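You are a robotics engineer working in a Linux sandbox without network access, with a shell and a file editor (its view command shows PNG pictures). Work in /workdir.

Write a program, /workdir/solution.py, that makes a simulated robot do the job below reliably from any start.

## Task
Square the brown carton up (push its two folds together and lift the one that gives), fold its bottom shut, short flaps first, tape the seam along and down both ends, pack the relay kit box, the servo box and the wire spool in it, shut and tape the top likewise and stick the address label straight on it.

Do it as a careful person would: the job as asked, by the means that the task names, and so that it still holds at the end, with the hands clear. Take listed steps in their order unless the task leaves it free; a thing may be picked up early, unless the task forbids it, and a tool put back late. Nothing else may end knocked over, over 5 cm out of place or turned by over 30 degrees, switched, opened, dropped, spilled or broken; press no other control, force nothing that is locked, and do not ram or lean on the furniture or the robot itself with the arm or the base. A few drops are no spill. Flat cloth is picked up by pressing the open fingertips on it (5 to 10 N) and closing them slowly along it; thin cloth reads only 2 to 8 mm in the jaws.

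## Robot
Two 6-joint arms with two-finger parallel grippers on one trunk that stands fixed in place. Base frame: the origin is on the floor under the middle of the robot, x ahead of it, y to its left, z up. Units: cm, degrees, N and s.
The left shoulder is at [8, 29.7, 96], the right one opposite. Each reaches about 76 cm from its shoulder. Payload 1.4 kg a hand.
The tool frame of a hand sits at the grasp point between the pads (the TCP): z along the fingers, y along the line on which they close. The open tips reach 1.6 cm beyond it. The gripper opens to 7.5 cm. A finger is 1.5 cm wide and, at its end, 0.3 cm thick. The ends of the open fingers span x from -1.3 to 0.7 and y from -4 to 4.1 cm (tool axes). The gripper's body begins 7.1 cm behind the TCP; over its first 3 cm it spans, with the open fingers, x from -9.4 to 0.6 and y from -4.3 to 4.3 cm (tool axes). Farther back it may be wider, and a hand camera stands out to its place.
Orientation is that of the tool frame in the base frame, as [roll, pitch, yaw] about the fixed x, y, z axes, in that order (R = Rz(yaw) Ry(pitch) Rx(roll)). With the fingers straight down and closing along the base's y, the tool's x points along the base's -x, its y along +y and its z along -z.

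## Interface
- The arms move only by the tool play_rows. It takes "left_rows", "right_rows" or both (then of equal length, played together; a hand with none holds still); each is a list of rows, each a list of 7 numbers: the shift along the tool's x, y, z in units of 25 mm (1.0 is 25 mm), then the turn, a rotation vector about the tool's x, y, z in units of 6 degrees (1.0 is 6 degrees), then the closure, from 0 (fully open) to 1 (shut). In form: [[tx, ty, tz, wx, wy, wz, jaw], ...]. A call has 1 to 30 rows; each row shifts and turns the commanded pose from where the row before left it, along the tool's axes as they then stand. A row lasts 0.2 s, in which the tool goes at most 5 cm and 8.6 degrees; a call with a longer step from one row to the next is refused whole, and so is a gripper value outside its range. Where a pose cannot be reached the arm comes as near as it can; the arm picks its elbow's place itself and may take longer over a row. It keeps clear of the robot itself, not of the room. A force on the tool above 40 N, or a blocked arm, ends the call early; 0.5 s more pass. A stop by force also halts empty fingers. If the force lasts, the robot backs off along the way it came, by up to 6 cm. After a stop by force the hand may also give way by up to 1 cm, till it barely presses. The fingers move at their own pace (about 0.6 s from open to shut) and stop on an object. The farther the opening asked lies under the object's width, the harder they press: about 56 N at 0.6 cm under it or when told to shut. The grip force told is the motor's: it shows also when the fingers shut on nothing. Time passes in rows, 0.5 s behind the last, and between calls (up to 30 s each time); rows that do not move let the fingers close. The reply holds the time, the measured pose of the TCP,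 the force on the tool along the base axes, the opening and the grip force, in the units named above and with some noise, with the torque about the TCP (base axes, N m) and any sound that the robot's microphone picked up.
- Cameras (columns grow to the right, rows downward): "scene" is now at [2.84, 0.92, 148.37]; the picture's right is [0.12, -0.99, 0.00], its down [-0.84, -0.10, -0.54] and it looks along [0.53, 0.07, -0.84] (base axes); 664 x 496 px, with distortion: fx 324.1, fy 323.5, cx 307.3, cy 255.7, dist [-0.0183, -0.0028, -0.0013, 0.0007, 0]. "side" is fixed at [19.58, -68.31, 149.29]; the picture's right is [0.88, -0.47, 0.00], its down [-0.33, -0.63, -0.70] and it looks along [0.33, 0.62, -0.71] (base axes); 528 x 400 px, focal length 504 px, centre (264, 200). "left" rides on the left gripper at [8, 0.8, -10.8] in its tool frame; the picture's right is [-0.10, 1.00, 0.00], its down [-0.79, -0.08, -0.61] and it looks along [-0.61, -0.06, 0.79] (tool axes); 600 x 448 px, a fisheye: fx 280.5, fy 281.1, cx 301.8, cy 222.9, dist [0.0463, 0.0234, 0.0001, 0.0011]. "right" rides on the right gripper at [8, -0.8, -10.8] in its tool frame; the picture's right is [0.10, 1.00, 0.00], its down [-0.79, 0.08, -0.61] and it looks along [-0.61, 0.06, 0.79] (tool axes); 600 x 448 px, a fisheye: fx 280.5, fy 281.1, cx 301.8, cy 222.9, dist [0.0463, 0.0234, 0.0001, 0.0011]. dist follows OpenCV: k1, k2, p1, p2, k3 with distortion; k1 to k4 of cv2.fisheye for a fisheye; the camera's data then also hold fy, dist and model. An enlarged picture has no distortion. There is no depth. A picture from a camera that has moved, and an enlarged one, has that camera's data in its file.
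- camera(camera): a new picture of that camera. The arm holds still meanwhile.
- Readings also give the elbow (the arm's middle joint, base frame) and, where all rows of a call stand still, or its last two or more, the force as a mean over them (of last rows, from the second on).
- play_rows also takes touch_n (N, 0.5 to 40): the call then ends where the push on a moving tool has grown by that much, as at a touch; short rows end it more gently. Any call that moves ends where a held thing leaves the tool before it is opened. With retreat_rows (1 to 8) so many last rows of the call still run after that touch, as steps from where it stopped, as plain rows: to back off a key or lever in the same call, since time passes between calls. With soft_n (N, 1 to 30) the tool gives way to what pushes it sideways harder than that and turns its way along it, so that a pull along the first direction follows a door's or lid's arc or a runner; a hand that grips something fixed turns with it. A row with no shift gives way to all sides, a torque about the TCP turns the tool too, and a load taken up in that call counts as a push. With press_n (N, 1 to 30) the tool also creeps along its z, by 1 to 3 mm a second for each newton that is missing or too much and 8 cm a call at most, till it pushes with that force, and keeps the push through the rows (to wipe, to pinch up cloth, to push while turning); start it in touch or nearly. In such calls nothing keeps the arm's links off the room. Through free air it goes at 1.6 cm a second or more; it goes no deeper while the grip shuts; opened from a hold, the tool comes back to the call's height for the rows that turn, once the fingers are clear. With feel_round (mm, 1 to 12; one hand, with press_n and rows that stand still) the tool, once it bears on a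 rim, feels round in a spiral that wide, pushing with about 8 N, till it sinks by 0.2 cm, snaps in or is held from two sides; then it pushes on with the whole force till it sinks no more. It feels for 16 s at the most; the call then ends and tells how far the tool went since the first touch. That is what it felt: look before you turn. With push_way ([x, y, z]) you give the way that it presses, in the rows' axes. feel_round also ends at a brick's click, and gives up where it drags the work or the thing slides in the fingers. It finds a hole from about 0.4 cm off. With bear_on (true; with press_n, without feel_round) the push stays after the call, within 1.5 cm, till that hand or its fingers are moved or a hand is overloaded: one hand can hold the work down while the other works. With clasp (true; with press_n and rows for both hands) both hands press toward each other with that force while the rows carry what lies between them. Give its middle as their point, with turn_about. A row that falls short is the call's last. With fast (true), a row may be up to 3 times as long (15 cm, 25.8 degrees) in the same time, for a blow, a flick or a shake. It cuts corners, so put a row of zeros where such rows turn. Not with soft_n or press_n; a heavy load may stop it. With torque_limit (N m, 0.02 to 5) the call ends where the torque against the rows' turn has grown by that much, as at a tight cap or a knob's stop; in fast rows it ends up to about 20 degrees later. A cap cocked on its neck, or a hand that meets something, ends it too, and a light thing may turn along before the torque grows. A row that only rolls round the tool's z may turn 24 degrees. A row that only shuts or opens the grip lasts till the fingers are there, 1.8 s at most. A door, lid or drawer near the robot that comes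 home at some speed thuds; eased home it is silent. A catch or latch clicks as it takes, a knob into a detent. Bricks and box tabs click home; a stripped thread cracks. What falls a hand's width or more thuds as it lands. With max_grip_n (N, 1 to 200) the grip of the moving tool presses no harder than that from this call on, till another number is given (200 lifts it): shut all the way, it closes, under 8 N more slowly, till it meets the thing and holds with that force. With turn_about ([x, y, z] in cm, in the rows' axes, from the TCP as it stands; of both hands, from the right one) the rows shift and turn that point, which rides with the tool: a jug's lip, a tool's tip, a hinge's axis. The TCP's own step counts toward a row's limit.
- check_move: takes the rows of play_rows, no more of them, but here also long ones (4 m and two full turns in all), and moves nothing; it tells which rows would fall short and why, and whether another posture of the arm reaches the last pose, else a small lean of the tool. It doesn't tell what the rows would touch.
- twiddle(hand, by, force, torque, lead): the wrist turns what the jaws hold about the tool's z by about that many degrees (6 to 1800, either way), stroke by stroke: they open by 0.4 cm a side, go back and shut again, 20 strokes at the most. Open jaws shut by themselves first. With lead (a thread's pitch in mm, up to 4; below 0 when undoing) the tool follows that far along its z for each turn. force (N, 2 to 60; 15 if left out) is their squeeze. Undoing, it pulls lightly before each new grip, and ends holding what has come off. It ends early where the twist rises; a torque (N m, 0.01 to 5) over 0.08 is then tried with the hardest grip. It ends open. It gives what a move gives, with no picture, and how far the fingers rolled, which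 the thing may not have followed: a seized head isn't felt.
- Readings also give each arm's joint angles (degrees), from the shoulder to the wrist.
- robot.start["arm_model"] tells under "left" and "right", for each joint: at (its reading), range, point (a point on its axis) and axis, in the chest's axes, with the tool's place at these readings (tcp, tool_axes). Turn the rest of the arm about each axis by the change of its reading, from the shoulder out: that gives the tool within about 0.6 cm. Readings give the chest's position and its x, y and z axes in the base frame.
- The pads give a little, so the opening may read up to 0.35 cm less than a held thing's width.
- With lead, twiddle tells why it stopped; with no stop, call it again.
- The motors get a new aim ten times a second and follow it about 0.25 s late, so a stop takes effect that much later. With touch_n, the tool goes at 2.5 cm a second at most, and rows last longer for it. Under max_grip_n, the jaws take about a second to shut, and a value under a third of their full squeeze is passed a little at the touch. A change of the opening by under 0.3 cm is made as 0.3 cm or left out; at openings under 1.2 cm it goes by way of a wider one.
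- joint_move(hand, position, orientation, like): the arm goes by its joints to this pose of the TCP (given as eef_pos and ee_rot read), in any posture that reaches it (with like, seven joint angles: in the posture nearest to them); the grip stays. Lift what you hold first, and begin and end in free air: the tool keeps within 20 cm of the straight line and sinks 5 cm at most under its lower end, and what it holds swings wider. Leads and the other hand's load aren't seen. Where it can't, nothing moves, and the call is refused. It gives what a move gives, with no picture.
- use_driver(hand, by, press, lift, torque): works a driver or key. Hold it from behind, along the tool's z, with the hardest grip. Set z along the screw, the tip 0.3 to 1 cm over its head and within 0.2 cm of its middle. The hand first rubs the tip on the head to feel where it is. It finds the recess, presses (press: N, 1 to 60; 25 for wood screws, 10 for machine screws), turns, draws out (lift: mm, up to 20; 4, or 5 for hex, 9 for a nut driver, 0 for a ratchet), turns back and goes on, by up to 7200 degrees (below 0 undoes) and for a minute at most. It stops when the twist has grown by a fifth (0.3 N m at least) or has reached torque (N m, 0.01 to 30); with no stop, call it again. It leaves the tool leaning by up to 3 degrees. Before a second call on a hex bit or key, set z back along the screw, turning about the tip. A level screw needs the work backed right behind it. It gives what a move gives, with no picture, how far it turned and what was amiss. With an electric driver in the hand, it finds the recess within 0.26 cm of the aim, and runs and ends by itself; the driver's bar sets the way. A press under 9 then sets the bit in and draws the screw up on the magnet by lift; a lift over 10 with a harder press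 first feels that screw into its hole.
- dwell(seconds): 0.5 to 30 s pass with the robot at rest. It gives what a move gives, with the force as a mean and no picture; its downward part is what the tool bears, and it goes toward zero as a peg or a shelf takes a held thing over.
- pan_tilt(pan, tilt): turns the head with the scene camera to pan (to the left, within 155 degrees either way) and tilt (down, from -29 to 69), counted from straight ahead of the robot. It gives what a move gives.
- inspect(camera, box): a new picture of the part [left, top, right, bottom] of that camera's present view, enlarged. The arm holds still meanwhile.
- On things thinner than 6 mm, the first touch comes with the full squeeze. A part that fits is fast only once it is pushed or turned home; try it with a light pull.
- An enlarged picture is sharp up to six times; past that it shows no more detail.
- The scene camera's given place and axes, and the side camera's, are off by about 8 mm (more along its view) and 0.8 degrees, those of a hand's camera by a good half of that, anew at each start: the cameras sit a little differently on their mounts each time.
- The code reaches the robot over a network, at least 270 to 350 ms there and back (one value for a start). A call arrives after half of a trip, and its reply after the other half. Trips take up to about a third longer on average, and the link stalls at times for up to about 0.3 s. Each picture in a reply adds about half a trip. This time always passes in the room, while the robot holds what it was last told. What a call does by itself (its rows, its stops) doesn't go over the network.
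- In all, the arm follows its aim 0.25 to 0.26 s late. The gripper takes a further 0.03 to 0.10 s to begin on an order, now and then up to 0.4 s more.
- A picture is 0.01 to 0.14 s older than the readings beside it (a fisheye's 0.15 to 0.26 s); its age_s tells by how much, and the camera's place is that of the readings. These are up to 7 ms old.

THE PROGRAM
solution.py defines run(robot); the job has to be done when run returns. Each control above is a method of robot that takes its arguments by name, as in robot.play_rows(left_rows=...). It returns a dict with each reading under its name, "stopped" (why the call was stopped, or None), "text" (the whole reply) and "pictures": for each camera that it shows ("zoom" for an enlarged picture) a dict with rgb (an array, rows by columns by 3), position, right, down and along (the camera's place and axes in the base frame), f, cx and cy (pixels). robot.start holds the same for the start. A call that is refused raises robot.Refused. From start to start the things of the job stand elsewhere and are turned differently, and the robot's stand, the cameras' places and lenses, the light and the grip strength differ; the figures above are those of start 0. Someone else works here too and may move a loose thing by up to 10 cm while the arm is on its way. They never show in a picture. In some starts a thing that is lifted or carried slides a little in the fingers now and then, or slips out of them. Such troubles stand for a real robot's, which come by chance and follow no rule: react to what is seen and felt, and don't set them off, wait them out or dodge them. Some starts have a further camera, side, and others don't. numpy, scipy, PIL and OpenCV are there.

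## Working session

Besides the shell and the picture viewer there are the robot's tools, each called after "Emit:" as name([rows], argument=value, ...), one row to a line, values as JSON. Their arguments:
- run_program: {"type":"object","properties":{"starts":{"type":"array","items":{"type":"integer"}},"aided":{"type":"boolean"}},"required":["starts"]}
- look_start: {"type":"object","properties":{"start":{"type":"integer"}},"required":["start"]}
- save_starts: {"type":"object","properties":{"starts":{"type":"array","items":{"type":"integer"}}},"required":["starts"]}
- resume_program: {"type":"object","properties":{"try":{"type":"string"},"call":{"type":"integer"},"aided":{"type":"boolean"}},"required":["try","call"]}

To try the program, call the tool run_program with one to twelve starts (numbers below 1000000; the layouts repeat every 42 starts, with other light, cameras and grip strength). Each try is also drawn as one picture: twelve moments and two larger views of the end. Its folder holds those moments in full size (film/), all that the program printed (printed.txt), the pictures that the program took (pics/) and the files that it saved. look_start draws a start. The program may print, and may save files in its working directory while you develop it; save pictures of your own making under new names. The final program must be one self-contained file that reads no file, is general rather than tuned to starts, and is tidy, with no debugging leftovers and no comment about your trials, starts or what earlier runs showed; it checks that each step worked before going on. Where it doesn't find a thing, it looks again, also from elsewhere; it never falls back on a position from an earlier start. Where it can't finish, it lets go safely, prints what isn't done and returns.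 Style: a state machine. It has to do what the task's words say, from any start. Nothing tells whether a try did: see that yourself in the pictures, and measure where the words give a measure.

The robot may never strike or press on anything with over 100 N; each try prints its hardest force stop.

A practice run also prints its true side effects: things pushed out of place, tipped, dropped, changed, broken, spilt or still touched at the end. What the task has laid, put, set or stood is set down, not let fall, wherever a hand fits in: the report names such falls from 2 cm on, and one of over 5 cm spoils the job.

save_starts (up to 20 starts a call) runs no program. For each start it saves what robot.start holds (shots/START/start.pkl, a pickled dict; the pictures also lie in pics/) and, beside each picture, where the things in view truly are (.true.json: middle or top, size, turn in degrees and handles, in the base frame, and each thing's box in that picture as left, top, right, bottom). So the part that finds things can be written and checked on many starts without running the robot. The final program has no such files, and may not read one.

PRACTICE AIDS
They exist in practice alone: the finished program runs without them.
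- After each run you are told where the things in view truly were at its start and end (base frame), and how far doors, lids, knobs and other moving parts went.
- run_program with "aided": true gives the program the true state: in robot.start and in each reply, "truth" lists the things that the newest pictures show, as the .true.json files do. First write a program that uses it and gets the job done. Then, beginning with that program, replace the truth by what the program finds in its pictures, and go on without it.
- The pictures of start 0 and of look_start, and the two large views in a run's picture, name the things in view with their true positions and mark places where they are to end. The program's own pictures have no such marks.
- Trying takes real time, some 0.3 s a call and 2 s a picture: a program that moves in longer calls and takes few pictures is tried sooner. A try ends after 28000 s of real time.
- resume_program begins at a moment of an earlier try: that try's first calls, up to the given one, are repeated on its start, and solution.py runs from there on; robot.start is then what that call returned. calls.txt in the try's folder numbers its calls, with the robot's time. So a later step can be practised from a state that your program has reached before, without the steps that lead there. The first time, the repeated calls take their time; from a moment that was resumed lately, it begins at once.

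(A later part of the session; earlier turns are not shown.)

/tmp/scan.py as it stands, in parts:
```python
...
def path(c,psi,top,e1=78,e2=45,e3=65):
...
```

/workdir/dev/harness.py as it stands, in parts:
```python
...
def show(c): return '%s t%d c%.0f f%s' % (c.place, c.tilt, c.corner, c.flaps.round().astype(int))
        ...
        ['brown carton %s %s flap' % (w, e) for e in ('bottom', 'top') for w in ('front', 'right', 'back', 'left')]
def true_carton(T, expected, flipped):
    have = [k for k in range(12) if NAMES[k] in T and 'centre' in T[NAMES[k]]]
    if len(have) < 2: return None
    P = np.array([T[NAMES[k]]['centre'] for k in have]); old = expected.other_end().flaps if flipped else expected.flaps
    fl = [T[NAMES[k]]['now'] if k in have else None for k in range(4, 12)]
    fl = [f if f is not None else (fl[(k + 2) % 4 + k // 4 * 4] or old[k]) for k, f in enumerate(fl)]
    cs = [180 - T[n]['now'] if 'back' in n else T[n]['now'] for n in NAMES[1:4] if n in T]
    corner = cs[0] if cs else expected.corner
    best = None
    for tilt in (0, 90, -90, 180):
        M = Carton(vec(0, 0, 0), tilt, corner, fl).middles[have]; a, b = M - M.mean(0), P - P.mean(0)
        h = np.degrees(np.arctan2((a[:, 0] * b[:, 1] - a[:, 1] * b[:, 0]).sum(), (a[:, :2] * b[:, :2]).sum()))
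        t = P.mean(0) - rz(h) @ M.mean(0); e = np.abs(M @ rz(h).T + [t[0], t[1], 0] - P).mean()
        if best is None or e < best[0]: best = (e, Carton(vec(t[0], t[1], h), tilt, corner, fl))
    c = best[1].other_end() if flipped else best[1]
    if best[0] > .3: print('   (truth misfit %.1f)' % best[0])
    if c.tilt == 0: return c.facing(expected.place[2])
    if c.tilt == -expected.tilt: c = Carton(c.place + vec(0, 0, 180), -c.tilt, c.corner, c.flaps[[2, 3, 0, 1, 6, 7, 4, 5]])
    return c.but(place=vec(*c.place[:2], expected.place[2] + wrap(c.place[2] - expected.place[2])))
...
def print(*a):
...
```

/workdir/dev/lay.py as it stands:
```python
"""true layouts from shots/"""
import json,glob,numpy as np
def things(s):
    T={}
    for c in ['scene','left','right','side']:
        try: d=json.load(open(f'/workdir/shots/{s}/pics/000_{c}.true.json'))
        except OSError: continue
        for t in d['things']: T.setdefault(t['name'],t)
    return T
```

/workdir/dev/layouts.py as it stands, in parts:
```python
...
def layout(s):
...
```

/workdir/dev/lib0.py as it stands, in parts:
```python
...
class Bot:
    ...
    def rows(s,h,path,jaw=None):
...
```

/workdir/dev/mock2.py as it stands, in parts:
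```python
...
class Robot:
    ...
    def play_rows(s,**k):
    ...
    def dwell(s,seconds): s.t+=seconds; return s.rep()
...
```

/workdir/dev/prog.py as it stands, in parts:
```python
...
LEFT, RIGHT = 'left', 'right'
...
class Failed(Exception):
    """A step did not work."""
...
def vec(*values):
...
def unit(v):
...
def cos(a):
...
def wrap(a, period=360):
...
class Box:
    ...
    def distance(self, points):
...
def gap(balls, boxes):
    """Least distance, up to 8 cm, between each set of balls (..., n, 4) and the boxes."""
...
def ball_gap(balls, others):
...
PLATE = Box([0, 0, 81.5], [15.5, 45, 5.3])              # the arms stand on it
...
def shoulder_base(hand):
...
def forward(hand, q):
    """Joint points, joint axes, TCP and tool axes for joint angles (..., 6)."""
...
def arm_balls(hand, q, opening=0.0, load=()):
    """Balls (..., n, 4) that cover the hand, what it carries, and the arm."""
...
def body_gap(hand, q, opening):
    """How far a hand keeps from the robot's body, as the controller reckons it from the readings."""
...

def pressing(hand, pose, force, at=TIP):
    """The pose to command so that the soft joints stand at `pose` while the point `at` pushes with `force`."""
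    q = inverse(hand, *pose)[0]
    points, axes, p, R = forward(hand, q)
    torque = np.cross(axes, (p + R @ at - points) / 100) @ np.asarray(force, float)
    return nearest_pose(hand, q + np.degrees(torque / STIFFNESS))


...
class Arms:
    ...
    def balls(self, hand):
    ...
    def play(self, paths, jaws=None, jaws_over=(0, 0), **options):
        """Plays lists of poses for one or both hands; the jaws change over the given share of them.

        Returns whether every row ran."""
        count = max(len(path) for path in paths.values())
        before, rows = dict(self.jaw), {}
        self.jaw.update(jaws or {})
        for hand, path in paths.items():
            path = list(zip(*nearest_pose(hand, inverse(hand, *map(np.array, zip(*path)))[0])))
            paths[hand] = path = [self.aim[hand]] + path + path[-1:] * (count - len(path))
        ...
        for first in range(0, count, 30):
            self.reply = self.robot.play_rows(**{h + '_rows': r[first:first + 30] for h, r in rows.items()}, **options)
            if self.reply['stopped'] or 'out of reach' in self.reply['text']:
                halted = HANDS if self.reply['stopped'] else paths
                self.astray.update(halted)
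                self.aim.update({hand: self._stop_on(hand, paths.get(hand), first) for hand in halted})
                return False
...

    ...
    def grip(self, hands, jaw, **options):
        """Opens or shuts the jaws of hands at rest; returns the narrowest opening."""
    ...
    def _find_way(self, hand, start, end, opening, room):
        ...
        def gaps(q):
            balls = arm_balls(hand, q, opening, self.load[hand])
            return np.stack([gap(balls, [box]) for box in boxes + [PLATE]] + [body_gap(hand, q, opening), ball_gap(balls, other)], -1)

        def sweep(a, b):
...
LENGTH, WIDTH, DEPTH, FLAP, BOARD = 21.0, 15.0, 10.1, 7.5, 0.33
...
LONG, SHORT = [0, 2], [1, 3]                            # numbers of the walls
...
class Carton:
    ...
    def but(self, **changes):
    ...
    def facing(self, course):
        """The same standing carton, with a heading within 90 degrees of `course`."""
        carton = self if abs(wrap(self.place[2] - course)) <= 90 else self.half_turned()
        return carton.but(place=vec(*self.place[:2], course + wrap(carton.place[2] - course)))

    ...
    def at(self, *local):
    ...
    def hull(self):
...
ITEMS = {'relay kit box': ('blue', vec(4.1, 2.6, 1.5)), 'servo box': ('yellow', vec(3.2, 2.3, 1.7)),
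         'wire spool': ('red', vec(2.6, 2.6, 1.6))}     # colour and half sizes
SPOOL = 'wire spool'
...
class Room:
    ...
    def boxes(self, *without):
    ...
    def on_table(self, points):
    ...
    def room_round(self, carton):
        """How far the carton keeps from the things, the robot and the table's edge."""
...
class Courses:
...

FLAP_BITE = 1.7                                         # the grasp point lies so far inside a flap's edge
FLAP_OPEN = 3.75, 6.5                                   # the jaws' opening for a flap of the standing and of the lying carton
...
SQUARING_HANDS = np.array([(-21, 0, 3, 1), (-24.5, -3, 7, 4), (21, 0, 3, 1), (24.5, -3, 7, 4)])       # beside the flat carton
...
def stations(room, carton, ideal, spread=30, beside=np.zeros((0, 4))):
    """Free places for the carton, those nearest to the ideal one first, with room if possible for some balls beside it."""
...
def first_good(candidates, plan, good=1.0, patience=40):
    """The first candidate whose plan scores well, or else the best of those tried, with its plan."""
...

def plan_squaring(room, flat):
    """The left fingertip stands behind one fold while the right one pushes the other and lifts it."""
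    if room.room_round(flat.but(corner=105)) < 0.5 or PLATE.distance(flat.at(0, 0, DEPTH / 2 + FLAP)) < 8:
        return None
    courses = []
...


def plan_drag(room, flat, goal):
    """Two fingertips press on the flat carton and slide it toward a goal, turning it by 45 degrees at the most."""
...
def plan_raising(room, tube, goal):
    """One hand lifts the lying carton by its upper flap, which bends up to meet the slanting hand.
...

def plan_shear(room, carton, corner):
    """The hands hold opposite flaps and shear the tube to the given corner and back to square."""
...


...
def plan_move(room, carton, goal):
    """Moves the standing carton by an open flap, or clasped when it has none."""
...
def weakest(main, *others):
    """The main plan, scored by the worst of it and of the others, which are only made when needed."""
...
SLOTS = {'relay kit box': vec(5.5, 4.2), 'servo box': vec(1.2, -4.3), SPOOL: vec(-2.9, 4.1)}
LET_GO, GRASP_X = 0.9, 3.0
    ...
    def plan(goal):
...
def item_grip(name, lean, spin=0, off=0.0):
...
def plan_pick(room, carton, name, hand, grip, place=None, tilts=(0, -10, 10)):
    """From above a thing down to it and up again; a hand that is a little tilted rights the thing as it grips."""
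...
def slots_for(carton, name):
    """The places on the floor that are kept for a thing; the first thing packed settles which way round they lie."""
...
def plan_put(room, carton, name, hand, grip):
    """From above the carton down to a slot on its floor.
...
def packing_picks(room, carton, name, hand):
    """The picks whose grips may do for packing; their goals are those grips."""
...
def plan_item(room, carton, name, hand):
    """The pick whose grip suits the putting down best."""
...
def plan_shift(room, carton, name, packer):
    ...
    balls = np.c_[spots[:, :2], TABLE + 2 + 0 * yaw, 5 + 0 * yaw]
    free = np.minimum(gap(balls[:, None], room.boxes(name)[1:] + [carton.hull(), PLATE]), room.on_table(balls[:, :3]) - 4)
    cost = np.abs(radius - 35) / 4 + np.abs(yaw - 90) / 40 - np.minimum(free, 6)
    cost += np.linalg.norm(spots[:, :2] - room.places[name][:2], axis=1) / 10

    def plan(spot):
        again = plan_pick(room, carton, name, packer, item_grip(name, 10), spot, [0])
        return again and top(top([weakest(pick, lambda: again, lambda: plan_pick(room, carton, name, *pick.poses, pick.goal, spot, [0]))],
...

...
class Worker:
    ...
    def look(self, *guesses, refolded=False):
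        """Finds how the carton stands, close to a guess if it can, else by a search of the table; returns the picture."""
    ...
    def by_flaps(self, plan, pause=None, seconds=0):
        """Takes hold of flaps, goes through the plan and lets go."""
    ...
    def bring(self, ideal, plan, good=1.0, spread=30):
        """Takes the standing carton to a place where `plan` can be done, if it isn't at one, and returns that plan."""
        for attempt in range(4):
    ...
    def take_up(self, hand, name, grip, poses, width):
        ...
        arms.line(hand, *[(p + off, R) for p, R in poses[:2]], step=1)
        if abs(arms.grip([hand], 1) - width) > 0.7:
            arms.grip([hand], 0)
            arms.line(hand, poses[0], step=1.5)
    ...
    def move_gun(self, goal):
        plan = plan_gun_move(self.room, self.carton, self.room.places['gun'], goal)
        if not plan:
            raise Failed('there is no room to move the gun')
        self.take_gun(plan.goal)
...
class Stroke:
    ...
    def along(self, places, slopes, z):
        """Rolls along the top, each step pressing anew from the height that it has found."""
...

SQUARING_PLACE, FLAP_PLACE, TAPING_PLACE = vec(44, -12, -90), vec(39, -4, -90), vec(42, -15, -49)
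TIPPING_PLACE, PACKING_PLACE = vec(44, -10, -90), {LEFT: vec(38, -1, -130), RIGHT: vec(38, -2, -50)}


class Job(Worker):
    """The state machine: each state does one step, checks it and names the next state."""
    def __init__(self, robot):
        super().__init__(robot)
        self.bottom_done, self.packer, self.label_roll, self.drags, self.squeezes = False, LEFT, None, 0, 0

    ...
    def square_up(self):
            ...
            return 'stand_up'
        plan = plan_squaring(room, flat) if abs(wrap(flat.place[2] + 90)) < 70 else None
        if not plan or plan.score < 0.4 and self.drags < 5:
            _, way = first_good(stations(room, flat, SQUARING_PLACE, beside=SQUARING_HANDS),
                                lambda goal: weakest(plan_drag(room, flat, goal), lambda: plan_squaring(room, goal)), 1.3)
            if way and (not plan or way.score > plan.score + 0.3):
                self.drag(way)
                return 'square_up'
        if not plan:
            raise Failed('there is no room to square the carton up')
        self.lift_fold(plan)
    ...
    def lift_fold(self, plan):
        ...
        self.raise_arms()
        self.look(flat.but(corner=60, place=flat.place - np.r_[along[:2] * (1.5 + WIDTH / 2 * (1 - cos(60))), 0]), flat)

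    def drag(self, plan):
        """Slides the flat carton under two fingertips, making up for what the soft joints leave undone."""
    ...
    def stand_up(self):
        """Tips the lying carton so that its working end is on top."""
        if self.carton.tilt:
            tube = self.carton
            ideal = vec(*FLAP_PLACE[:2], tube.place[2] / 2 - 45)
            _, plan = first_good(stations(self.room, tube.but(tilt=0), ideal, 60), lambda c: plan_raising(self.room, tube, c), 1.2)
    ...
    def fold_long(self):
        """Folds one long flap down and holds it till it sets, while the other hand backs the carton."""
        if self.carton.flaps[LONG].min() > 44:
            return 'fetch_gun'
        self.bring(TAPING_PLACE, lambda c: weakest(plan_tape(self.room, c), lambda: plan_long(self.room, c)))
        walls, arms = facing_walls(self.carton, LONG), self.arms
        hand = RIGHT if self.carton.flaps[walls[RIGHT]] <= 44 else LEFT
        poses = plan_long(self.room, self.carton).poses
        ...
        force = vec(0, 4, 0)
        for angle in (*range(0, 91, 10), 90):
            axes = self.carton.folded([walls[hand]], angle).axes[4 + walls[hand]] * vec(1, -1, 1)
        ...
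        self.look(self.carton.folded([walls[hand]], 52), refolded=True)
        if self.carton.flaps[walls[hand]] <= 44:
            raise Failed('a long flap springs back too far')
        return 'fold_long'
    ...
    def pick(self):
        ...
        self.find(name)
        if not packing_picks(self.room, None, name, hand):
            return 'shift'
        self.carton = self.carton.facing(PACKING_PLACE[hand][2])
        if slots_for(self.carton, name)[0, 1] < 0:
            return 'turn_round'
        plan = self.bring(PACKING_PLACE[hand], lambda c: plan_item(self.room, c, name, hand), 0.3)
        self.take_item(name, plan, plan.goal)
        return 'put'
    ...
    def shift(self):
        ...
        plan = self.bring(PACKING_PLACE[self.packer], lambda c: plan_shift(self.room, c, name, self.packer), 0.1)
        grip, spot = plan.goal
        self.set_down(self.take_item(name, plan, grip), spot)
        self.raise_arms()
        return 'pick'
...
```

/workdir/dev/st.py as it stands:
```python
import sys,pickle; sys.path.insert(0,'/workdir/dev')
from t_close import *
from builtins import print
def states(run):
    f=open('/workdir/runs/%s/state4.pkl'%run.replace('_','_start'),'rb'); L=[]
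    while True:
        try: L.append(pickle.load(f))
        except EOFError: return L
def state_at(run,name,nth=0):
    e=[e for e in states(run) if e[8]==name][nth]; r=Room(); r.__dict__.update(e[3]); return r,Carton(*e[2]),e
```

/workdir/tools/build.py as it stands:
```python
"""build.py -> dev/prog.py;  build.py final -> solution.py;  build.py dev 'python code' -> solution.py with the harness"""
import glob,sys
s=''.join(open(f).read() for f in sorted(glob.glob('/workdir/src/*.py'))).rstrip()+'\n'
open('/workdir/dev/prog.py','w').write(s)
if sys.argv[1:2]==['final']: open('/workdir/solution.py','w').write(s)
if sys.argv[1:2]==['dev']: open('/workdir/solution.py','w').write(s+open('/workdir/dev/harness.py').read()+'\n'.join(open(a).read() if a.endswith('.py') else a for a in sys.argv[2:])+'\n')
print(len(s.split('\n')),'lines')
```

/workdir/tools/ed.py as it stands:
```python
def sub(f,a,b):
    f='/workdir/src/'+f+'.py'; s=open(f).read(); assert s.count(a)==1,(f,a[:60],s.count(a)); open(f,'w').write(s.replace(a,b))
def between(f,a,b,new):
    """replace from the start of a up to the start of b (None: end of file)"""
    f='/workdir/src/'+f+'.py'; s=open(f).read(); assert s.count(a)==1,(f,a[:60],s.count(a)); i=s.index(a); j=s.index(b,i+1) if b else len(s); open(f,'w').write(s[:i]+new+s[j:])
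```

```bash
cd /workdir && tail -12 runs/068_start70/log.txt | cut -c1-400; grep -n "stick\|peel" runs/068_start70/log.txt; tail -32 runs/068_start70/text.txt | cut -c1-220 | head -14; python3 dev/looks.py 068_55 | tr ' ' '\n' | tail -22 | tr '\n' ' '; grep -n "pick\|bring\|: " runs/068_start2/log.txt | tail -22 | cut -c1-200
```

```text
           ~~~~~~~~~~~~^^
Refused: the controller broke the call off; the robot may have moved

stick @571 t=1537
  in rel[ 5.6  3.4  1.9 11.1  0. ] ser[-1.2 -3.7  2.   1.1  4. ] wir[-1.6  4.6  1.9 66.1  5. ]
check_label @593 t=1594
  in rel[ 5.5  3.4  1.9 10.1  0. ] ser[-1.4 -3.6  2.   1.1  4. ] wir[-1.7  4.6  1.9 66.1  5. ]
Done.
end None @596 t=1602 real=3019 cpu=171
95:peel @547 t=1482
97:stick @558 t=1505
98:stick: the controller broke the call off; the robot may have moved
100:  File "solution.py", line 2319, in stick
122:stick @571 t=1537
@547 play_rows {} l m[ 42.8  30.1 140.2] aim[ 42.6  30.  140.1] F[ 0.2 -0.6  0.3] w0.0 r m[ 42.6 -29.9 139.9] aim[ 42.6 -30.  140.1] F[-1.9 -0.2 -6.2] w6.0 
@548 pan_tilt {'pan': 32.836903620752054, 'tilt': 56.9054879644308} l m[ 42.8  30.1 140.1] aim[ 42.6  30.  140.1] F[ 0.5  0.5 -0.3] w0.0 r m[ 42.6 -29.9 139.9] aim[ 42.6 -30.  140.1] F[-1.4 -1.4 -4.7] w6.0 
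@551 play_rows {} l m[30.  19.2 83.3] aim[30.1 19.1 83.6] F[-1.1 -0.5  4.6] w4.9 r m[ 42.6 -29.9 139.9] aim[ 42.6 -30.  140.1] F[-1.4 -1.3 -1.6] w6.0 
@553 play_rows {} l m[35.5 19.7 82. ] aim[35.6 19.4 82.1] F[-2.6 -0.9  5.2] w4.9 r m[ 42.6 -29.9 139.9] aim[ 42.6 -30.  140.1] F[-1.1 -0.6 -1.8] w6.0 
@555 play_rows {} l m[36.  19.5 82.9] aim[35.6 19.4 82.1] F[-3.5 -0.2  7.9] w0.0 r m[ 42.7 -29.9 139.9] aim[ 42.6 -30.  140.1] F[-0.7 -1.4 -1.2] w6.0 
@556 play_rows {} l m[28.8 18.9 90.9] aim[28.6 19.  91.1] F[ 2.7  0.  -3.7] w0.0 r m[ 42.7 -29.9 139.9] aim[ 42.6 -30.  140.1] F[-0.2  0.2 -0.8] w6.0 
@558 play_rows {} l m[28.8 19.  90.9] aim[28.6 19.  91.1] F[ 2.1 -0.1 -4. ] w0.0 r m[ 42.7 -29.9 139.9] aim[ 42.6 -30.  140.1] F[ 0.5 -0.3 -0.4] w6.0 
@559 play_rows {} l m[ 41.3 -10.3  95.1] aim[ 41.4 -10.6  95.4] F[-1.5  0.1  3.7] w0.0 r m[ 42.7 -29.9 139.9] aim[ 42.6 -30.  140.1] F[ 0.1 -0.8 -0.1] w6.0 
@560 pan_tilt {'pan': -25.77472079485449, 'tilt': 57.29619171862077} l m[ 41.3 -10.3  95.2] aim[ 41.4 -10.6  95.4] F[-1.8  1.4  3.1] w0.0 r m[ 42.7 -29.9 139.9] aim[ 42.6 -30.  140.1] F[-0.3  0.2  0.3] w6.0 
@565 play_rows {} l m[40.2 -9.1 86.4] aim[40.  -9.  85.8] F[-4.6  5.   5.7] w0.0 r m[ 42.7 -29.9 140. ] aim[ 42.6 -30.  140.1] F[ 0.4 -0.6  0.5] w6.0 
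@567 play_rows {} l m[40.2 -9.1 86.4] aim[40.  -9.  85.8] F[-3.3  4.6  5.7] w0.0 r m[ 46.4 -15.9  90.5] aim[ 46.  -16.1  90.3] F[-0.6  0.   2.5] w0.0 
@568 play_rows {} l m[40.2 -9.1 86.4] aim[40.  -9.  85.8] F[-1.6  3.1  3.5] w0.0 r m[ 45.9 -16.1  86.3] aim[ 45.7 -16.2  86.2] F[-4.9 -2.5  0.9] w0.0 
@569 play_rows {} l m[40.2 -9.  86.3] aim[40.  -9.  86.4] F[-0.1 -1.4 -5.1] w1.2 r m[ 45.9 -16.1  86.3] aim[ 45.7 -16.2  86.2] F[-2.7 -1.7  0.4] w0.0 
@571 play_rows {} l m[33.9 -2.2 91.7] aim[33.3 -1.5 92.5] F[-3.7  3.6  2.7] w1.2 r m[ 45.9 -16.1  86.3] aim[ 45.7 -16.2  86.2] F[-1.1  0.   0.3] w0.0 
101:fetch_gun@499H 102:tape@509W 103:tape@510 104:tape@512 105:tape@527 106:tape@563 107:return_gun@566W 108:return_gun@567 109:return_gun@569H 110:return_gun@579 111:peel@582W 112:peel@583 113:peel@585H 114:peel@587H 115:peel@590H 116:stick@594W 117:stick@595 118:stick@596 119:stick@597H 120:stick@599 121:stick@604H 122:check_label@613 9:  STOP@68 stopped in row 7 (right hand): the held thing left the tool; the commanded pose is now the measured one
12:  bring [  43.8   -7.3 -114. ] 1.7 cpu0
16:  bring [ 47.3  -9.4 -92.6] 1.3 cpu6
17:  STOP@102 stopped in row 1 (left hand): the held thing left the tool; the commanded pose is now the measured one
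19:  bring [ 47.3  -9.4 -92. ] 1.3 cpu0
23:  bring [ 43.4 -15.8 -48.1] 0.7 cpu6
26:  bring [ 43.8 -15.7 -49.6] 0.5 cpu2
30:  bring [ 43.7 -16.2 -50.5] 1.9 cpu0
38:  bring [ 47.6 -12.5 -90.4] 1.5 cpu34
40:  STOP@268 stopped in row 7 (right hand): the held thing left the tool; the commanded pose is now the measured one
42:pick @276 t=845
44:  bring [  49.6   -6.  -141.5] 0.5 cpu9
49:pick @309 t=929
53:pick @326 t=970
60:pick: there is no room to work on the carton
61:pick @355 t=1065
69:pick: there is no room to work on the carton
70:pick @385 t=1164
78:pick: there is no room to work on the carton
79:pick @415 t=1264
87:pick: there is no room to work on the carton
88:end pick @445 t=1358 real=1787 cpu=290
```

```bash
cd /workdir && sed -n 42,62p runs/068_start2/log.txt | cut -c1-200; python3 tools/build.py; cat > /tmp/t.py <<'E'
import sys,time; sys.path.insert(0,'/workdir/dev')
from st import *
r,c,e=state_at('068_2','pick',1); print(show(c),c.contents,r.places['servo box'],r.edge)
name='servo box'; c=c.facing(-130); print(slots_for(c,name),c.contents)
print([(round(p.score,1),p.goal.R[2,0].round(2)) for p in packing_picks(r,None,name,LEFT)])
for x in (41,44,47,50):
  for y in (-9,-3,3):
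    row=[]
    for h in (-160,-145,-130,-115,-100):
        k=c.but(place=vec(x,y,h))
        sc=[]
        for lean in (20,10,0):
            p=plan_put(r,k,name,LEFT,item_grip(name,lean,0,GRASP_X-abs(SLOTS[name][0]))); sc.append(p.score if p else -1)
        row.append(' '.join('%4.1f'%s for s in sc)+' r%4.1f'%r.room_round(k))
    print(x,y,' | '.join(row))
E
python3 /tmp/t.py
```

```text
pick @276 t=845
  see [  49.6   -6.  -141.5] t0 c92 f[ 0 -1 -1  1 90 90 90 90] off [-0.4 -0.   1.5]
  bring [  49.6   -6.  -141.5] 0.5 cpu9
  close relay [-0.4 -0.1]
put @297 t=894
check_in @306 t=918
  in rel[-5.5  3.8  1.9  4.5  0. ]
pick @309 t=929
turn_round @313 t=933
  see [  47.1  -12.  -271.5] t0 c91 f[ 3  5 -3  1 90 90 90 90] off [0.1 0.  4.5]
  in rel[-5.4  4.1  1.9  3.5  0. ]
pick @326 t=970
  see [  47.3  -12.2 -113.9] t0 c92 f[-4  0  1 -1 90 90 90 90] off [ 0.3 -0.2  2.1]
  in rel[ 5.5 -3.8  1.9  3.9  0. ]
  see [  46.5   -9.1 -142. ] t0 c92 f[-6  0  2  0 90 90 90 90] off [-0.5 -0.1  3. ]
  in rel[ 5.5 -4.   1.9  4.   0. ]
  see [  46.5   -8.7 -142.6] t0 c92 f[-5 -1  1 -1 90 90 90 90] off [-0.5  0.3  2.4]
  in rel[ 5.5 -3.8  1.9  4.6  0. ]
pick: there is no room to work on the carton
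pick @355 t=1065
  in rel[ 5.5 -3.7  1.9  5.2  0. ]
2490 lines
[  49.5   -6.  -141.5] t0 c92 f[ 0 -1 -2  0 90 90 90 90] {'relay kit box': array([-5.5,  4.2])} [40.7  9.3 90. ] [35.9 -0.7 -1.1]
[[-1.2 -4.3]
 [ 1.2 -4.3]] {'relay kit box': array([-5.5,  4.2])}
[(2.0, 0.34), (2.0, 0.26), (2.0, 0.17), (2.0, 0.09), (2.0, 0.0)]
41 -9 -1.0 -1.0 -1.0 r-4.2 | -1.0 -1.0 -1.0 r-2.8 | -1.0 -1.0 -1.0 r-0.9 | -1.0 -1.0 -1.0 r-1.3 | -1.0 -1.0 -1.0 r-1.8
41 -3 -1.0 -1.0 -1.0 r-4.3 | -1.0 -1.0 -1.0 r-3.0 | -1.0 -1.0 -1.0 r-1.0 | -1.0 -1.0 -1.0 r-1.5 | -1.0 -1.0 -1.0 r-2.0
41 3 -1.0 -1.0 -1.0 r-4.4 | -1.0 -1.0 -1.0 r-3.1 | -1.0 -1.0 -1.0 r-1.2 | -1.0 -1.0 -1.0 r-1.6 | -1.0 -1.0 -1.0 r-2.1
44 -9 -1.0 -1.0 -1.0 r-1.2 | -1.0 -1.0 -1.0 r 0.2 | -1.0 -1.0 -1.0 r 2.1 | -1.0 -1.0 -1.0 r 1.7 | -1.0 -1.0 -1.0 r 1.2
44 -3 -1.0 -1.0 -1.0 r-1.3 | -1.0 -1.0 -1.0 r 0.0 | -1.0 -1.0 -1.0 r-0.3 | -1.0 -1.0 -1.0 r-0.5 | -1.0 -1.0 -1.0 r-0.5
44 3 -1.0 -1.0 -1.0 r-1.4 | -1.0 -1.0 -1.0 r-0.5 | -1.0 -1.0 -1.0 r-0.5 | -1.0 -1.0 -1.0 r-0.5 | -1.0 -1.0 -1.0 r-0.5
47 -9 -1.0 -1.0 -1.0 r 1.8 | -1.0 -1.0 -1.0 r 3.2 | -1.0 -1.0 -1.0 r 5.1 | -1.0 -1.0 -1.0 r 2.9 | -1.0 -1.0 -1.0 r 3.6
47 -3 -1.0 -1.0 -1.0 r 1.7 | -1.0 -1.0 -1.0 r 2.5 | -1.0 -1.0 -1.0 r 1.7 | -1.0 -1.0 -1.0 r-0.1 | -1.0 -1.0 -1.0 r-0.5
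47 3 -1.0 -1.0 -1.0 r-0.5 | -1.0 -1.0 -1.0 r-0.5 | -1.0 -1.0 -1.0 r-0.3 | -1.0 -1.0 -1.0 r-0.5 | -1.0 -1.0 -1.0 r-0.5
50 -9 -1.0 -1.0 -1.0 r 4.8 | -1.0 -1.0 -1.0 r 6.2 | -1.0 -1.0 -1.0 r 7.4 | -1.0 -1.0 -1.0 r 5.1 | -1.0 -1.0 -1.0 r 3.8
50 -3 -1.0 -1.0 -1.0 r 3.3 | -1.0 -1.0 -1.0 r 3.8 | -1.0 -1.0 -1.0 r 3.7 | -1.0 -1.0 -1.0 r 2.9 | -1.0 -1.0 -1.0 r 1.3
50 3 -1.0 -1.0 -1.0 r-0.5 | -1.0 -1.0 -1.0 r-0.4 | -1.0 -1.0 -1.0 r-0.1 | -1.0 -1.0 -1.0 r 0.1 | -1.0 -1.0 -1.0 r 0.0
```

```bash
cd /workdir && sed -i "s/'pick',1)/'pick',2)/; s/for x in (41,44,47,50)/for x in (44,47,50)/" /tmp/t.py && python3 /tmp/t.py; cat >> /tmp/t.py <<'E'
k=c.but(place=vec(47,-8,-135)); grip=item_grip(name,10,0,GRASP_X-abs(SLOTS[name][0]))
import prog
class C(Courses):
    def best(s,enough=2):
        b=arm_balls(s.hand,s.q,s.opening,s.load); rooms=[s.room]+[w*(gap(b[:,st,pt],bx).min(-1)+sl) for bx,st,pt,w,sl in s.checks]
        R=np.array(rooms).T
        for half in (slice(0,54),slice(54,108)):
            o=np.argsort(-R[half].min(1))[:3]; print(R[half][o],s.q[half][o[0]][[0,-1]].round())
prog.Courses=C
plan_put(r,k,name,LEFT,grip)
E
python3 /tmp/t.py | tail -10
```

```text
[  47.1  -12.  -271.5] t0 c91 f[ 3  5 -3  1 90 90 90 90] {'relay kit box': array([-5.5,  4.2])} [40.1 10.3 98.5] [35.9 -0.7 -1.1]
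[[ 1.2  4.3]
 [-1.2  4.3]] {'relay kit box': array([ 5.5, -4.2])}
[(2.0, 0.34), (2.0, 0.26), (2.0, 0.17), (2.0, 0.09), (2.0, 0.0)]
44 -9  0.9  0.6  0.3 r-1.2 |  0.3  0.1  0.1 r 0.2 |  0.4  0.7  0.2 r 2.1 |  0.8  1.0  0.7 r 1.7 | -0.3 -1.0 -1.0 r 1.2
44 -3  0.8  0.6  0.3 r-1.3 |  0.7  0.6  0.5 r 0.0 |  0.3  1.0  0.7 r 0.2 |  0.7  1.0  0.7 r-0.5 |  0.6  0.4  0.2 r-0.5
44 3  0.1 -0.1  0.0 r-1.4 |  0.9  0.6  0.7 r-0.3 |  0.3  0.9  0.7 r-0.5 |  0.6  1.0  0.7 r-0.5 |  0.8  1.0  0.7 r-0.5
47 -9  0.7  0.3 -0.4 r 1.8 |  0.3  0.1 -0.4 r 3.2 |  0.2  0.1 -0.1 r 5.1 |  0.6  0.7  0.2 r 4.1 |  0.1 -0.1 -0.3 r 4.2
47 -3  0.5  0.3  0.1 r 1.7 |  0.8  0.6  0.3 r 3.0 |  0.3  0.7  0.2 r 2.7 |  0.7  1.0  0.7 r 1.0 |  0.8  0.7  0.5 r-0.5
47 3 -1.0 -0.5 -0.3 r-0.5 |  0.9  0.6  0.5 r-0.2 |  0.4  0.9  0.7 r-0.3 |  0.5  1.0  0.7 r-0.5 |  0.8  1.0  0.7 r-0.5
50 -9  0.3  0.1 -0.4 r 4.8 | -1.0 -1.0 -1.0 r 6.2 | -1.0 -1.0 -1.0 r 8.0 |  0.1 -0.3 -1.0 r 6.0 |  0.3  0.1 -0.1 r 5.0
50 -3  0.2 -0.0 -0.2 r 4.6 |  0.9  0.6  0.2 r 4.9 |  0.3  0.7  0.2 r 4.5 |  0.6  0.7  0.2 r 3.3 |  0.8  1.0  0.7 r 1.6
50 3 -1.0 -1.0 -1.0 r-0.3 |  0.9  0.6  0.3 r-0.4 |  0.5  0.6  0.3 r-0.2 |  0.4  1.0  0.7 r 0.6 |  0.8  1.0  0.7 r 0.2
50 -3  0.2 -0.0 -0.2 r 4.6 |  0.9  0.6  0.2 r 4.9 |  0.3  0.7  0.2 r 4.5 |  0.6  0.7  0.2 r 3.3 |  0.8  1.0  0.7 r 1.6
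50 3 -1.0 -1.0 -1.0 r-0.3 |  0.9  0.6  0.3 r-0.4 |  0.5  0.6  0.3 r-0.2 |  0.4  1.0  0.7 r 0.6 |  0.8  1.0  0.7 r 0.2
[[0.2 7.2 1.8 1.2 1.1 2.2 2.5 8. ]
 [0.2 7.2 1.8 1.1 1.1 2.2 1.7 8. ]
 [0.  7.2 1.4 1.1 1.1 2.2 1.7 8. ]] [[36. 56. 32. 67. 69. 82.]
 [36. 64. 59. 32. 69. 81.]]
[[0.8 7.4 1.4 0.6 1.1 2.2 2.3 8. ]
 [0.9 7.4 1.8 0.6 1.1 2.2 2.3 8. ]
 [1.  7.4 1.9 0.6 1.1 2.2 2.3 8. ]] [[ 51.  53.  37.  63. 110. -85.]
 [ 50.  62.  63.  28. 109. -86.]]
```

```bash
cd /workdir && cat > /tmp/t.py <<'E'
import sys,time; sys.path.insert(0,'/workdir/dev')
from st import *
r,c,e=state_at('068_2','pick',3); print(show(c),c.contents,r.places)
name='servo box'; c=c.facing(-130)
print([(round(p.score,1),p.goal.R[2,0].round(2)) for p in packing_picks(r,c,name,LEFT)], plan_item(r,c,name,LEFT))
t=time.time()
for k in stations(r,c,PACKING_PLACE[LEFT])[:60]:
    a=plan_move(r,c,k); b=plan_item(r,k,name,LEFT); print(k.place,a and round(a.score,1),b and round(b.score,1),end=' | ')
print(time.time()-t)
E
python3 /tmp/t.py
```

```text
[  46.5   -8.7 -142.6] t0 c92 f[-5 -1  1 -1 90 90 90 90] {'relay kit box': array([ 5.5, -4.2])} {'label': array([70.4, 13.3, 21.2]), 'servo box': array([40.1, 10.1, 98.1]), 'wire spool': array([53.4, 16.7, 85. ]), 'wall': array([36.7, 42.6, -1.1]), 'gun': array([ 49.5, -55.4,  42.6])}
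[] None
[  47.   -6. -133.] 2.0 None | [  50.   -6. -133.] 2.0 None | [  47.   -9. -135.] 2.0 None | [  50.   -9. -134.] 2.0 None | [  50.   -3. -131.] 1.9 None | [  47.  -12. -136.] 2.0 None | [  53.   -6. -132.] 1.9 None | [  47.   -6. -143.] 2.0 None | [  50.  -12. -136.] 2.0 None | [  47.   -3. -131.] 2.0 None | [  50.   -6. -143.] 2.0 None | [  53.   -9. -134.] 1.9 None | [  50.   -6. -123.] 1.9 None | [  44.   -3. -131.] None None | [  47.   -9. -145.] 2.0 0.3 | [  47.  -15. -138.] 2.0 None | [  50.   -9. -144.] 2.0 None | [  50.   -9. -124.] 1.9 None | [  50.  -15. -138.] 2.0 None | [  53.   -3. -131.] 1.9 None | [  53.  -12. -136.] 1.9 None | [  56.   -6. -132.] 1.9 None | [  47.   -9. -125.] 2.0 None | [  50.   -3. -141.] 2.0 None | [  47.  -12. -126.] 2.0 None | [  50.   -3. -121.] 1.9 None | [  47.   -3. -121.] 2.0 None | [  56.   -9. -134.] 1.9 None | [  47.  -12. -146.] 2.0 None | [  50.    0. -129.] 1.9 None | [  53.   -6. -122.] 1.9 None | [  53.   -6. -142.] 2.0 None | [  44.   -6. -133.] 2.0 None | [  50.  -12. -126.] 2.0 None | [  50.  -12. -146.] 2.0 None | [  47.   -6. -123.] 2.0 None | [  53.  -15. -137.] 2.0 None | [  47.   -3. -141.] 2.0 None | [  47.  -18. -140.] 2.0 None | [  53.   -3. -141.] 2.0 None | [  50.  -18. -139.] 2.0 None | [  53.   -9. -124.] 1.9 None | [  53.   -9. -144.] 2.0 None | [  50.   -6. -153.] 2.0 None | [  56.  -12. -135.] 1.9 None | [  56.   -3. -131.] 1.8 None | [  47.  -15. -128.] 2.0 None | [  44.   -9. -125.] 2.0 None | [  53.   -3. -121.] 1.9 None | [  50.   -3. -151.] 2.0 None | [  47.  -15. -148.] 2.0 None | [  50.   -9. -154.] 2.0 0.5 | [  50.  -15. -128.] 2.0 None | [  50.  -15. -148.] 2.0 None | [  59.   -9. -134.] 1.8 None | [  47.  -12. -116.] 2.0 -0.3 | [  53.  -12. -146.] 2.0 None | [  53.  -12. -126.] 1.9 None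 | [  53.  -18. -139.] 2.0 None | [  56.   -6. -122.] 1.9 None | 12.939037561416626
```

```bash
cd /workdir && PYTHONPATH=tools python3 - <<'E'
from ed import *
# 1. keep the wrist in front of the arm's own axis
sub('c_motion',"""            return np.stack([gap(balls, [box]) for box in boxes + [PLATE]] + [body_gap(hand, q, opening), ball_gap(balls, other)], -1)
""","""            own = [body_gap(hand, q, opening), ball_gap(balls, other), outreach(hand, q) - 6]
            return np.stack([gap(balls, [box]) for box in boxes + [PLATE]] + own, -1)
""")
sub('b_arm',"def pressing(",'''def outreach(hand, q):
    """How far the wrist stands out from the upright axis that the arm swings about."""
    points = forward(hand, q)[0] - shoulder_base(hand)
    return (points[..., 4, :] * unit(points[..., 1, :])).sum(-1)


def pressing(''')
# refused calls
sub('c_motion',"""            self.reply = self.robot.play_rows(**{h + '_rows': r[first:first + 30] for h, r in rows.items()}, **options)
""","""            try:
                self.reply = self.robot.play_rows(**{h + '_rows': r[first:first + 30] for h, r in rows.items()}, **options)
            except self.robot.Refused:
                self.reply = {**self.robot.dwell(seconds=0.5), 'stopped': 'refused'}
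""")
# 2. raising: lookahead and fallback
sub('h_plans',"def plan_shear(",'''def plan_standing(room, tube, patience=40):
    """The raising of the lying carton onto a free place."""
    ideal = vec(*FLAP_PLACE[:2], tube.place[2] / 2 - 45)
    goals = stations(room, tube.but(tilt=0), ideal, 60)[:patience + 1]
    return first_good(goals, lambda goal: plan_raising(room, tube, goal), 1.2, patience)[1]


def plan_shear(''')
sub('h_plans',"def plan_squaring(",'''def squared(flat):
    """The tube as it lies when it has been squared up and has sprung back."""
    return flat.but(corner=60, place=flat.place - np.r_[flat.R[:2, 0] * (1.5 + WIDTH / 2 * (1 - cos(60))), 0])


def plan_squaring(''')
sub('k_job',"self.look(flat.but(corner=60, place=flat.place - np.r_[along[:2] * (1.5 + WIDTH / 2 * (1 - cos(60))), 0]), flat)","self.look(squared(flat), flat)")
sub('k_job','''SQUARING_PLACE, FLAP_PLACE, TAPING_PLACE = vec(44, -12, -90), vec(39, -4, -90), vec(42, -15, -49)
TIPPING_PLACE, PACKING_PLACE = vec(44, -10, -90), {LEFT: vec(38, -1, -130), RIGHT: vec(38, -2, -50)}


''','')
sub('h_plans',"FLAP_BITE = 1.7 ",'''SQUARING_PLACE, FLAP_PLACE, TAPING_PLACE = vec(44, -12, -90), vec(39, -4, -90), vec(42, -15, -49)     # where the arms work best
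TIPPING_PLACE, PACKING_PLACE = vec(44, -10, -90), {LEFT: vec(38, -1, -130), RIGHT: vec(38, -2, -50)}
FLAP_BITE = 1.7 ''')
E
python3 tools/build.py; cat > /tmp/t.py <<'E'
import sys,time; sys.path.insert(0,'/workdir/dev')
from layouts import *
r,f=layout(18); r.places={'wall':r.places['wall']}
for h in (-130,-115,-100,-85,-70,-55):
  print('heading',h)
  for x in (32,35,38,41,44,50,56):
    row=[]
    for y in (-24,-16,-8,0):
        t=f.but(corner=60,place=vec(x,y,h)); p=plan_standing(r,t,3); row.append('%5.1f%s'%(p.score,next(iter(p.poses))[0]) if p else '    - ')
    print(x,*row)
E
time python3 /tmp/t.py | pr -3 -t -w 110
```

```text
2510 lines
heading -130			     heading -100			  heading -70
32  -1.4l  -1.4l  -1.4l	    -	     32	    -	   -	  -	 -	  32	 -	-      -      -
35   0.4r   0.4r   0.4r	 -0.1r	     35	    -	   -	  -	 -	  35	 -	-      -   -1.5r
38   0.5r   0.5r   0.5r	  0.5r	     38	 -0.6l	-0.6l  -0.6l  -0.7l	  38	 -   -0.7l  -0.3l  -0.3l
41   1.2r   1.2r   1.2r	  1.2r	     41	  0.5l	 0.5l	0.7r   0.7r	  41  -0.7l   0.5l   0.9l   0.9l
44   1.4r   1.4r   1.4r	  1.4r	     44	  0.8l	 0.8l	1.1r   1.3r	  44   0.2l   1.4l   1.4l   1.4l
50   1.6r   1.6r   1.6r	  1.6r	     50	  1.0l	 1.0l	1.6r   1.6r	  50   0.9l   1.4l   1.4l   1.4l
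56   1.6r   1.6r   1.6r	  1.6r	     56	  1.0r	 1.3r	1.6r   1.6r	  56   0.5l   1.4l   1.4l   1.4l
heading -115			     heading -85			  heading -55
32     -      -	     -	    -	     32	    -	   -	  -	 -	  32	 -	-      -      -
35  -1.3l  -1.3l  -1.3l	 -1.4l	     35	    -	   -	  -	 -	  35	 -	-      -   -0.9l
38   0.2r   0.4r   0.4r	  0.4r	     38	    -	-1.3l  -1.3l  -0.5r	  38	 -	-   -0.4l   0.5l
41   0.4r   1.1r   1.1r	  1.1r	     41	  0.5l	 0.7l	0.7l   0.7l	  41  -1.3l   0.5l   1.1l   1.2l
44   0.7r   1.2r   1.4r	  1.4r	     44	  1.2l	 1.2l	1.2l   1.2l	  44  -1.4l   1.1l   1.4l   1.4l
50   1.2r   1.6r   1.6r	  1.6r	     50	  1.4l	 1.4l	1.4l   1.4l	  50  -0.9l   0.5l   1.4l   1.4l
56   1.4r   1.6r   1.6r	  1.6r	     56	  1.2l	 1.4l	1.4l   1.4l	  56  -0.9l   0.5l   1.4l   1.4l
real	1m20.567s
user	1m17.573s
sys	0m3.143s
```

```bash
cd /workdir && PYTHONPATH=tools python3 - <<'E'
from ed import *
sub('e_carton','''        """The same standing carton, with a heading within 90 degrees of `course`."""
        carton = self if abs(wrap''','''        """The same carton, with its heading counted as near to `course` as can be."""
        carton = self if self.tilt or abs(wrap''')
between('k_job',"        plan = plan_squaring(room, flat) if abs(","        if not plan:\n            raise Failed('there is no room to square",'''        plan = plan_squaring(room, flat)
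        outlook = weakest(plan, lambda: plan_standing(room, squared(flat), 5))
        if not plan or self.drags < 5 and (not outlook or outlook.score < 0.3):
            _, way = first_good(stations(room, flat, SQUARING_PLACE, beside=SQUARING_HANDS),
                                lambda goal: weakest(plan_squaring(room, goal), lambda: plan_drag(room, flat, goal),
                                                     lambda: plan_standing(room, squared(goal), 2)) and None, 1.3)
''')
between('k_job',"            _, way = first_good(stations(room, flat, SQUARING_PLACE","        if not plan:\n            raise Failed('there is no room to square",'''            _, way = first_good(stations(room, flat, SQUARING_PLACE, beside=SQUARING_HANDS),
                                lambda goal: weakest(plan_drag(room, flat, goal), lambda: plan_squaring(room, goal),
                                                     lambda: plan_standing(room, squared(goal), 2)), 1.2)
            if way and (not outlook or way.score > outlook.score + 0.3):
                self.drag(way)
                return 'square_up'
''')
sub('h_plans',"    if room.room_round(flat.but(corner=105)) < 0.5 or PLATE.distance(flat.at(0, 0, DEPTH / 2 + FLAP)) < 8:\n","    if room.room_round(flat.but(corner=105)) < 0.5 or abs(wrap(flat.place[2] + 90)) > 70:\n")
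between('k_job',"            tube = self.carton\n","        if self.carton.tilt:\n            raise Failed('the carton did not stand up')",'''            self.by_flaps(self.bring(TIPPING_PLACE, lambda c: plan_standing(self.room, c, 30 if c is self.carton else 2), -0.3))
''')
sub('j_worker','"""Takes the standing carton to a place','"""Takes the carton to a place')
# packing: shift things that lie where the carton is to stand
between('k_job',"        if not packing_picks(self.room, None, name, hand):","        if slots_for(self.carton, name)[0, 1] < 0:",'''        self.carton = self.carton.facing(PACKING_PLACE[hand][2])
        spots = stations(self.room, self.carton, PACKING_PLACE[hand])[:10]
        if self.shifts[name] < 3 and not any(packing_picks(self.room, spot, name, hand) for spot in spots):
            return 'shift'
''')
sub('k_job',"self.bottom_done, self.packer, self.label_roll, self.drags, self.squeezes = False, LEFT, None, 0, 0","""self.bottom_done, self.packer, self.label_roll = False, LEFT, None
        self.drags, self.squeezes, self.shifts = 0, 0, Counter()""")
sub('k_job',"        grip, spot = plan.goal\n","        grip, spot = plan.goal\n        self.shifts[name] += 1\n")
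sub('h_tools',"""    free = np.minimum(gap(balls[:, None], room.boxes(name)[1:] + [carton.hull(), PLATE]), room.on_table(balls[:, :3]) - 4)
""","""    station = stations(room, carton, PACKING_PLACE[packer])[0]
    free = np.minimum(gap(balls[:, None], room.boxes(name)[1:] + [carton.hull(), station.hull(), PLATE]), room.on_table(balls[:, :3]) - 4)
""")
sub('h_tools',"again = plan_pick(room, carton, name, packer, item_grip(name, 10), spot, [0])","again = plan_pick(room, station, name, packer, item_grip(name, 10), spot, [0])")
# spool that tips on its rim is kept
sub('j_worker',"        if abs(arms.grip([hand], 1) - width) > 0.7:\n","        if not (2 * ITEMS[SPOOL][1][2] if name == SPOOL else width) - 0.7 < arms.grip([hand], 1) < width + 0.7:\n")
# long flaps
between('k_job',"        if self.carton.flaps[LONG].min() > 44:","        self.bring(TAPING_PLACE, lambda c: weakest(plan_tape",'''        enough = 44 - 4 * self.refolds
        if self.carton.flaps[LONG].min() > enough:
            self.refolds = 0
            return 'fetch_gun'
''')
sub('k_job',"hand = RIGHT if self.carton.flaps[walls[RIGHT]] <= 44 else LEFT","hand = RIGHT if self.carton.flaps[walls[RIGHT]] <= enough else LEFT")
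sub('k_job',"for angle in (*range(0, 91, 10), 90):","for angle in (*range(0, 91, 10), *[90, 100, 108][:1 + self.refolds]):")
sub('k_job',"""        if self.carton.flaps[walls[hand]] <= 44:
            raise""","""        if self.carton.flaps[walls[hand]] <= enough:
            self.refolds += 1
            raise""")
sub('k_job',"self.drags, self.squeezes, self.shifts = 0, 0, Counter()","self.drags, self.squeezes, self.refolds, self.shifts = 0, 0, 0, Counter()")
E
python3 dev/looks.py 068_55:112:122 5
```

```text
(no output)
```

View /workdir/view/m.png

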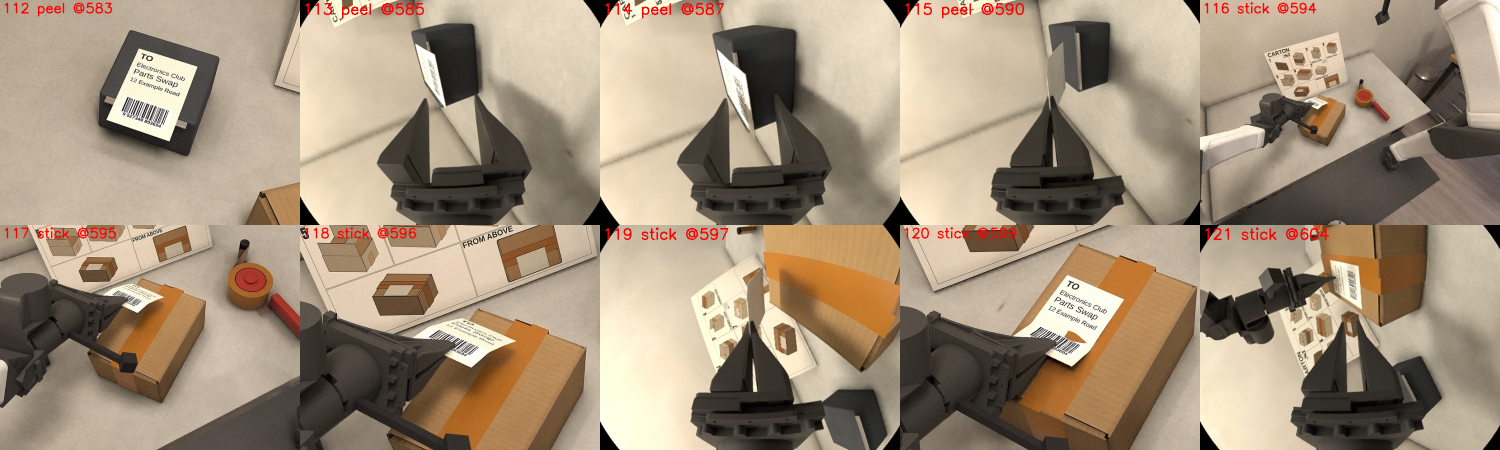

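```bash
cd /workdir && python3 dev/looks.py 068_9:14,16 068_55:122 068_70:-1 2
```

```text
(no output)
```

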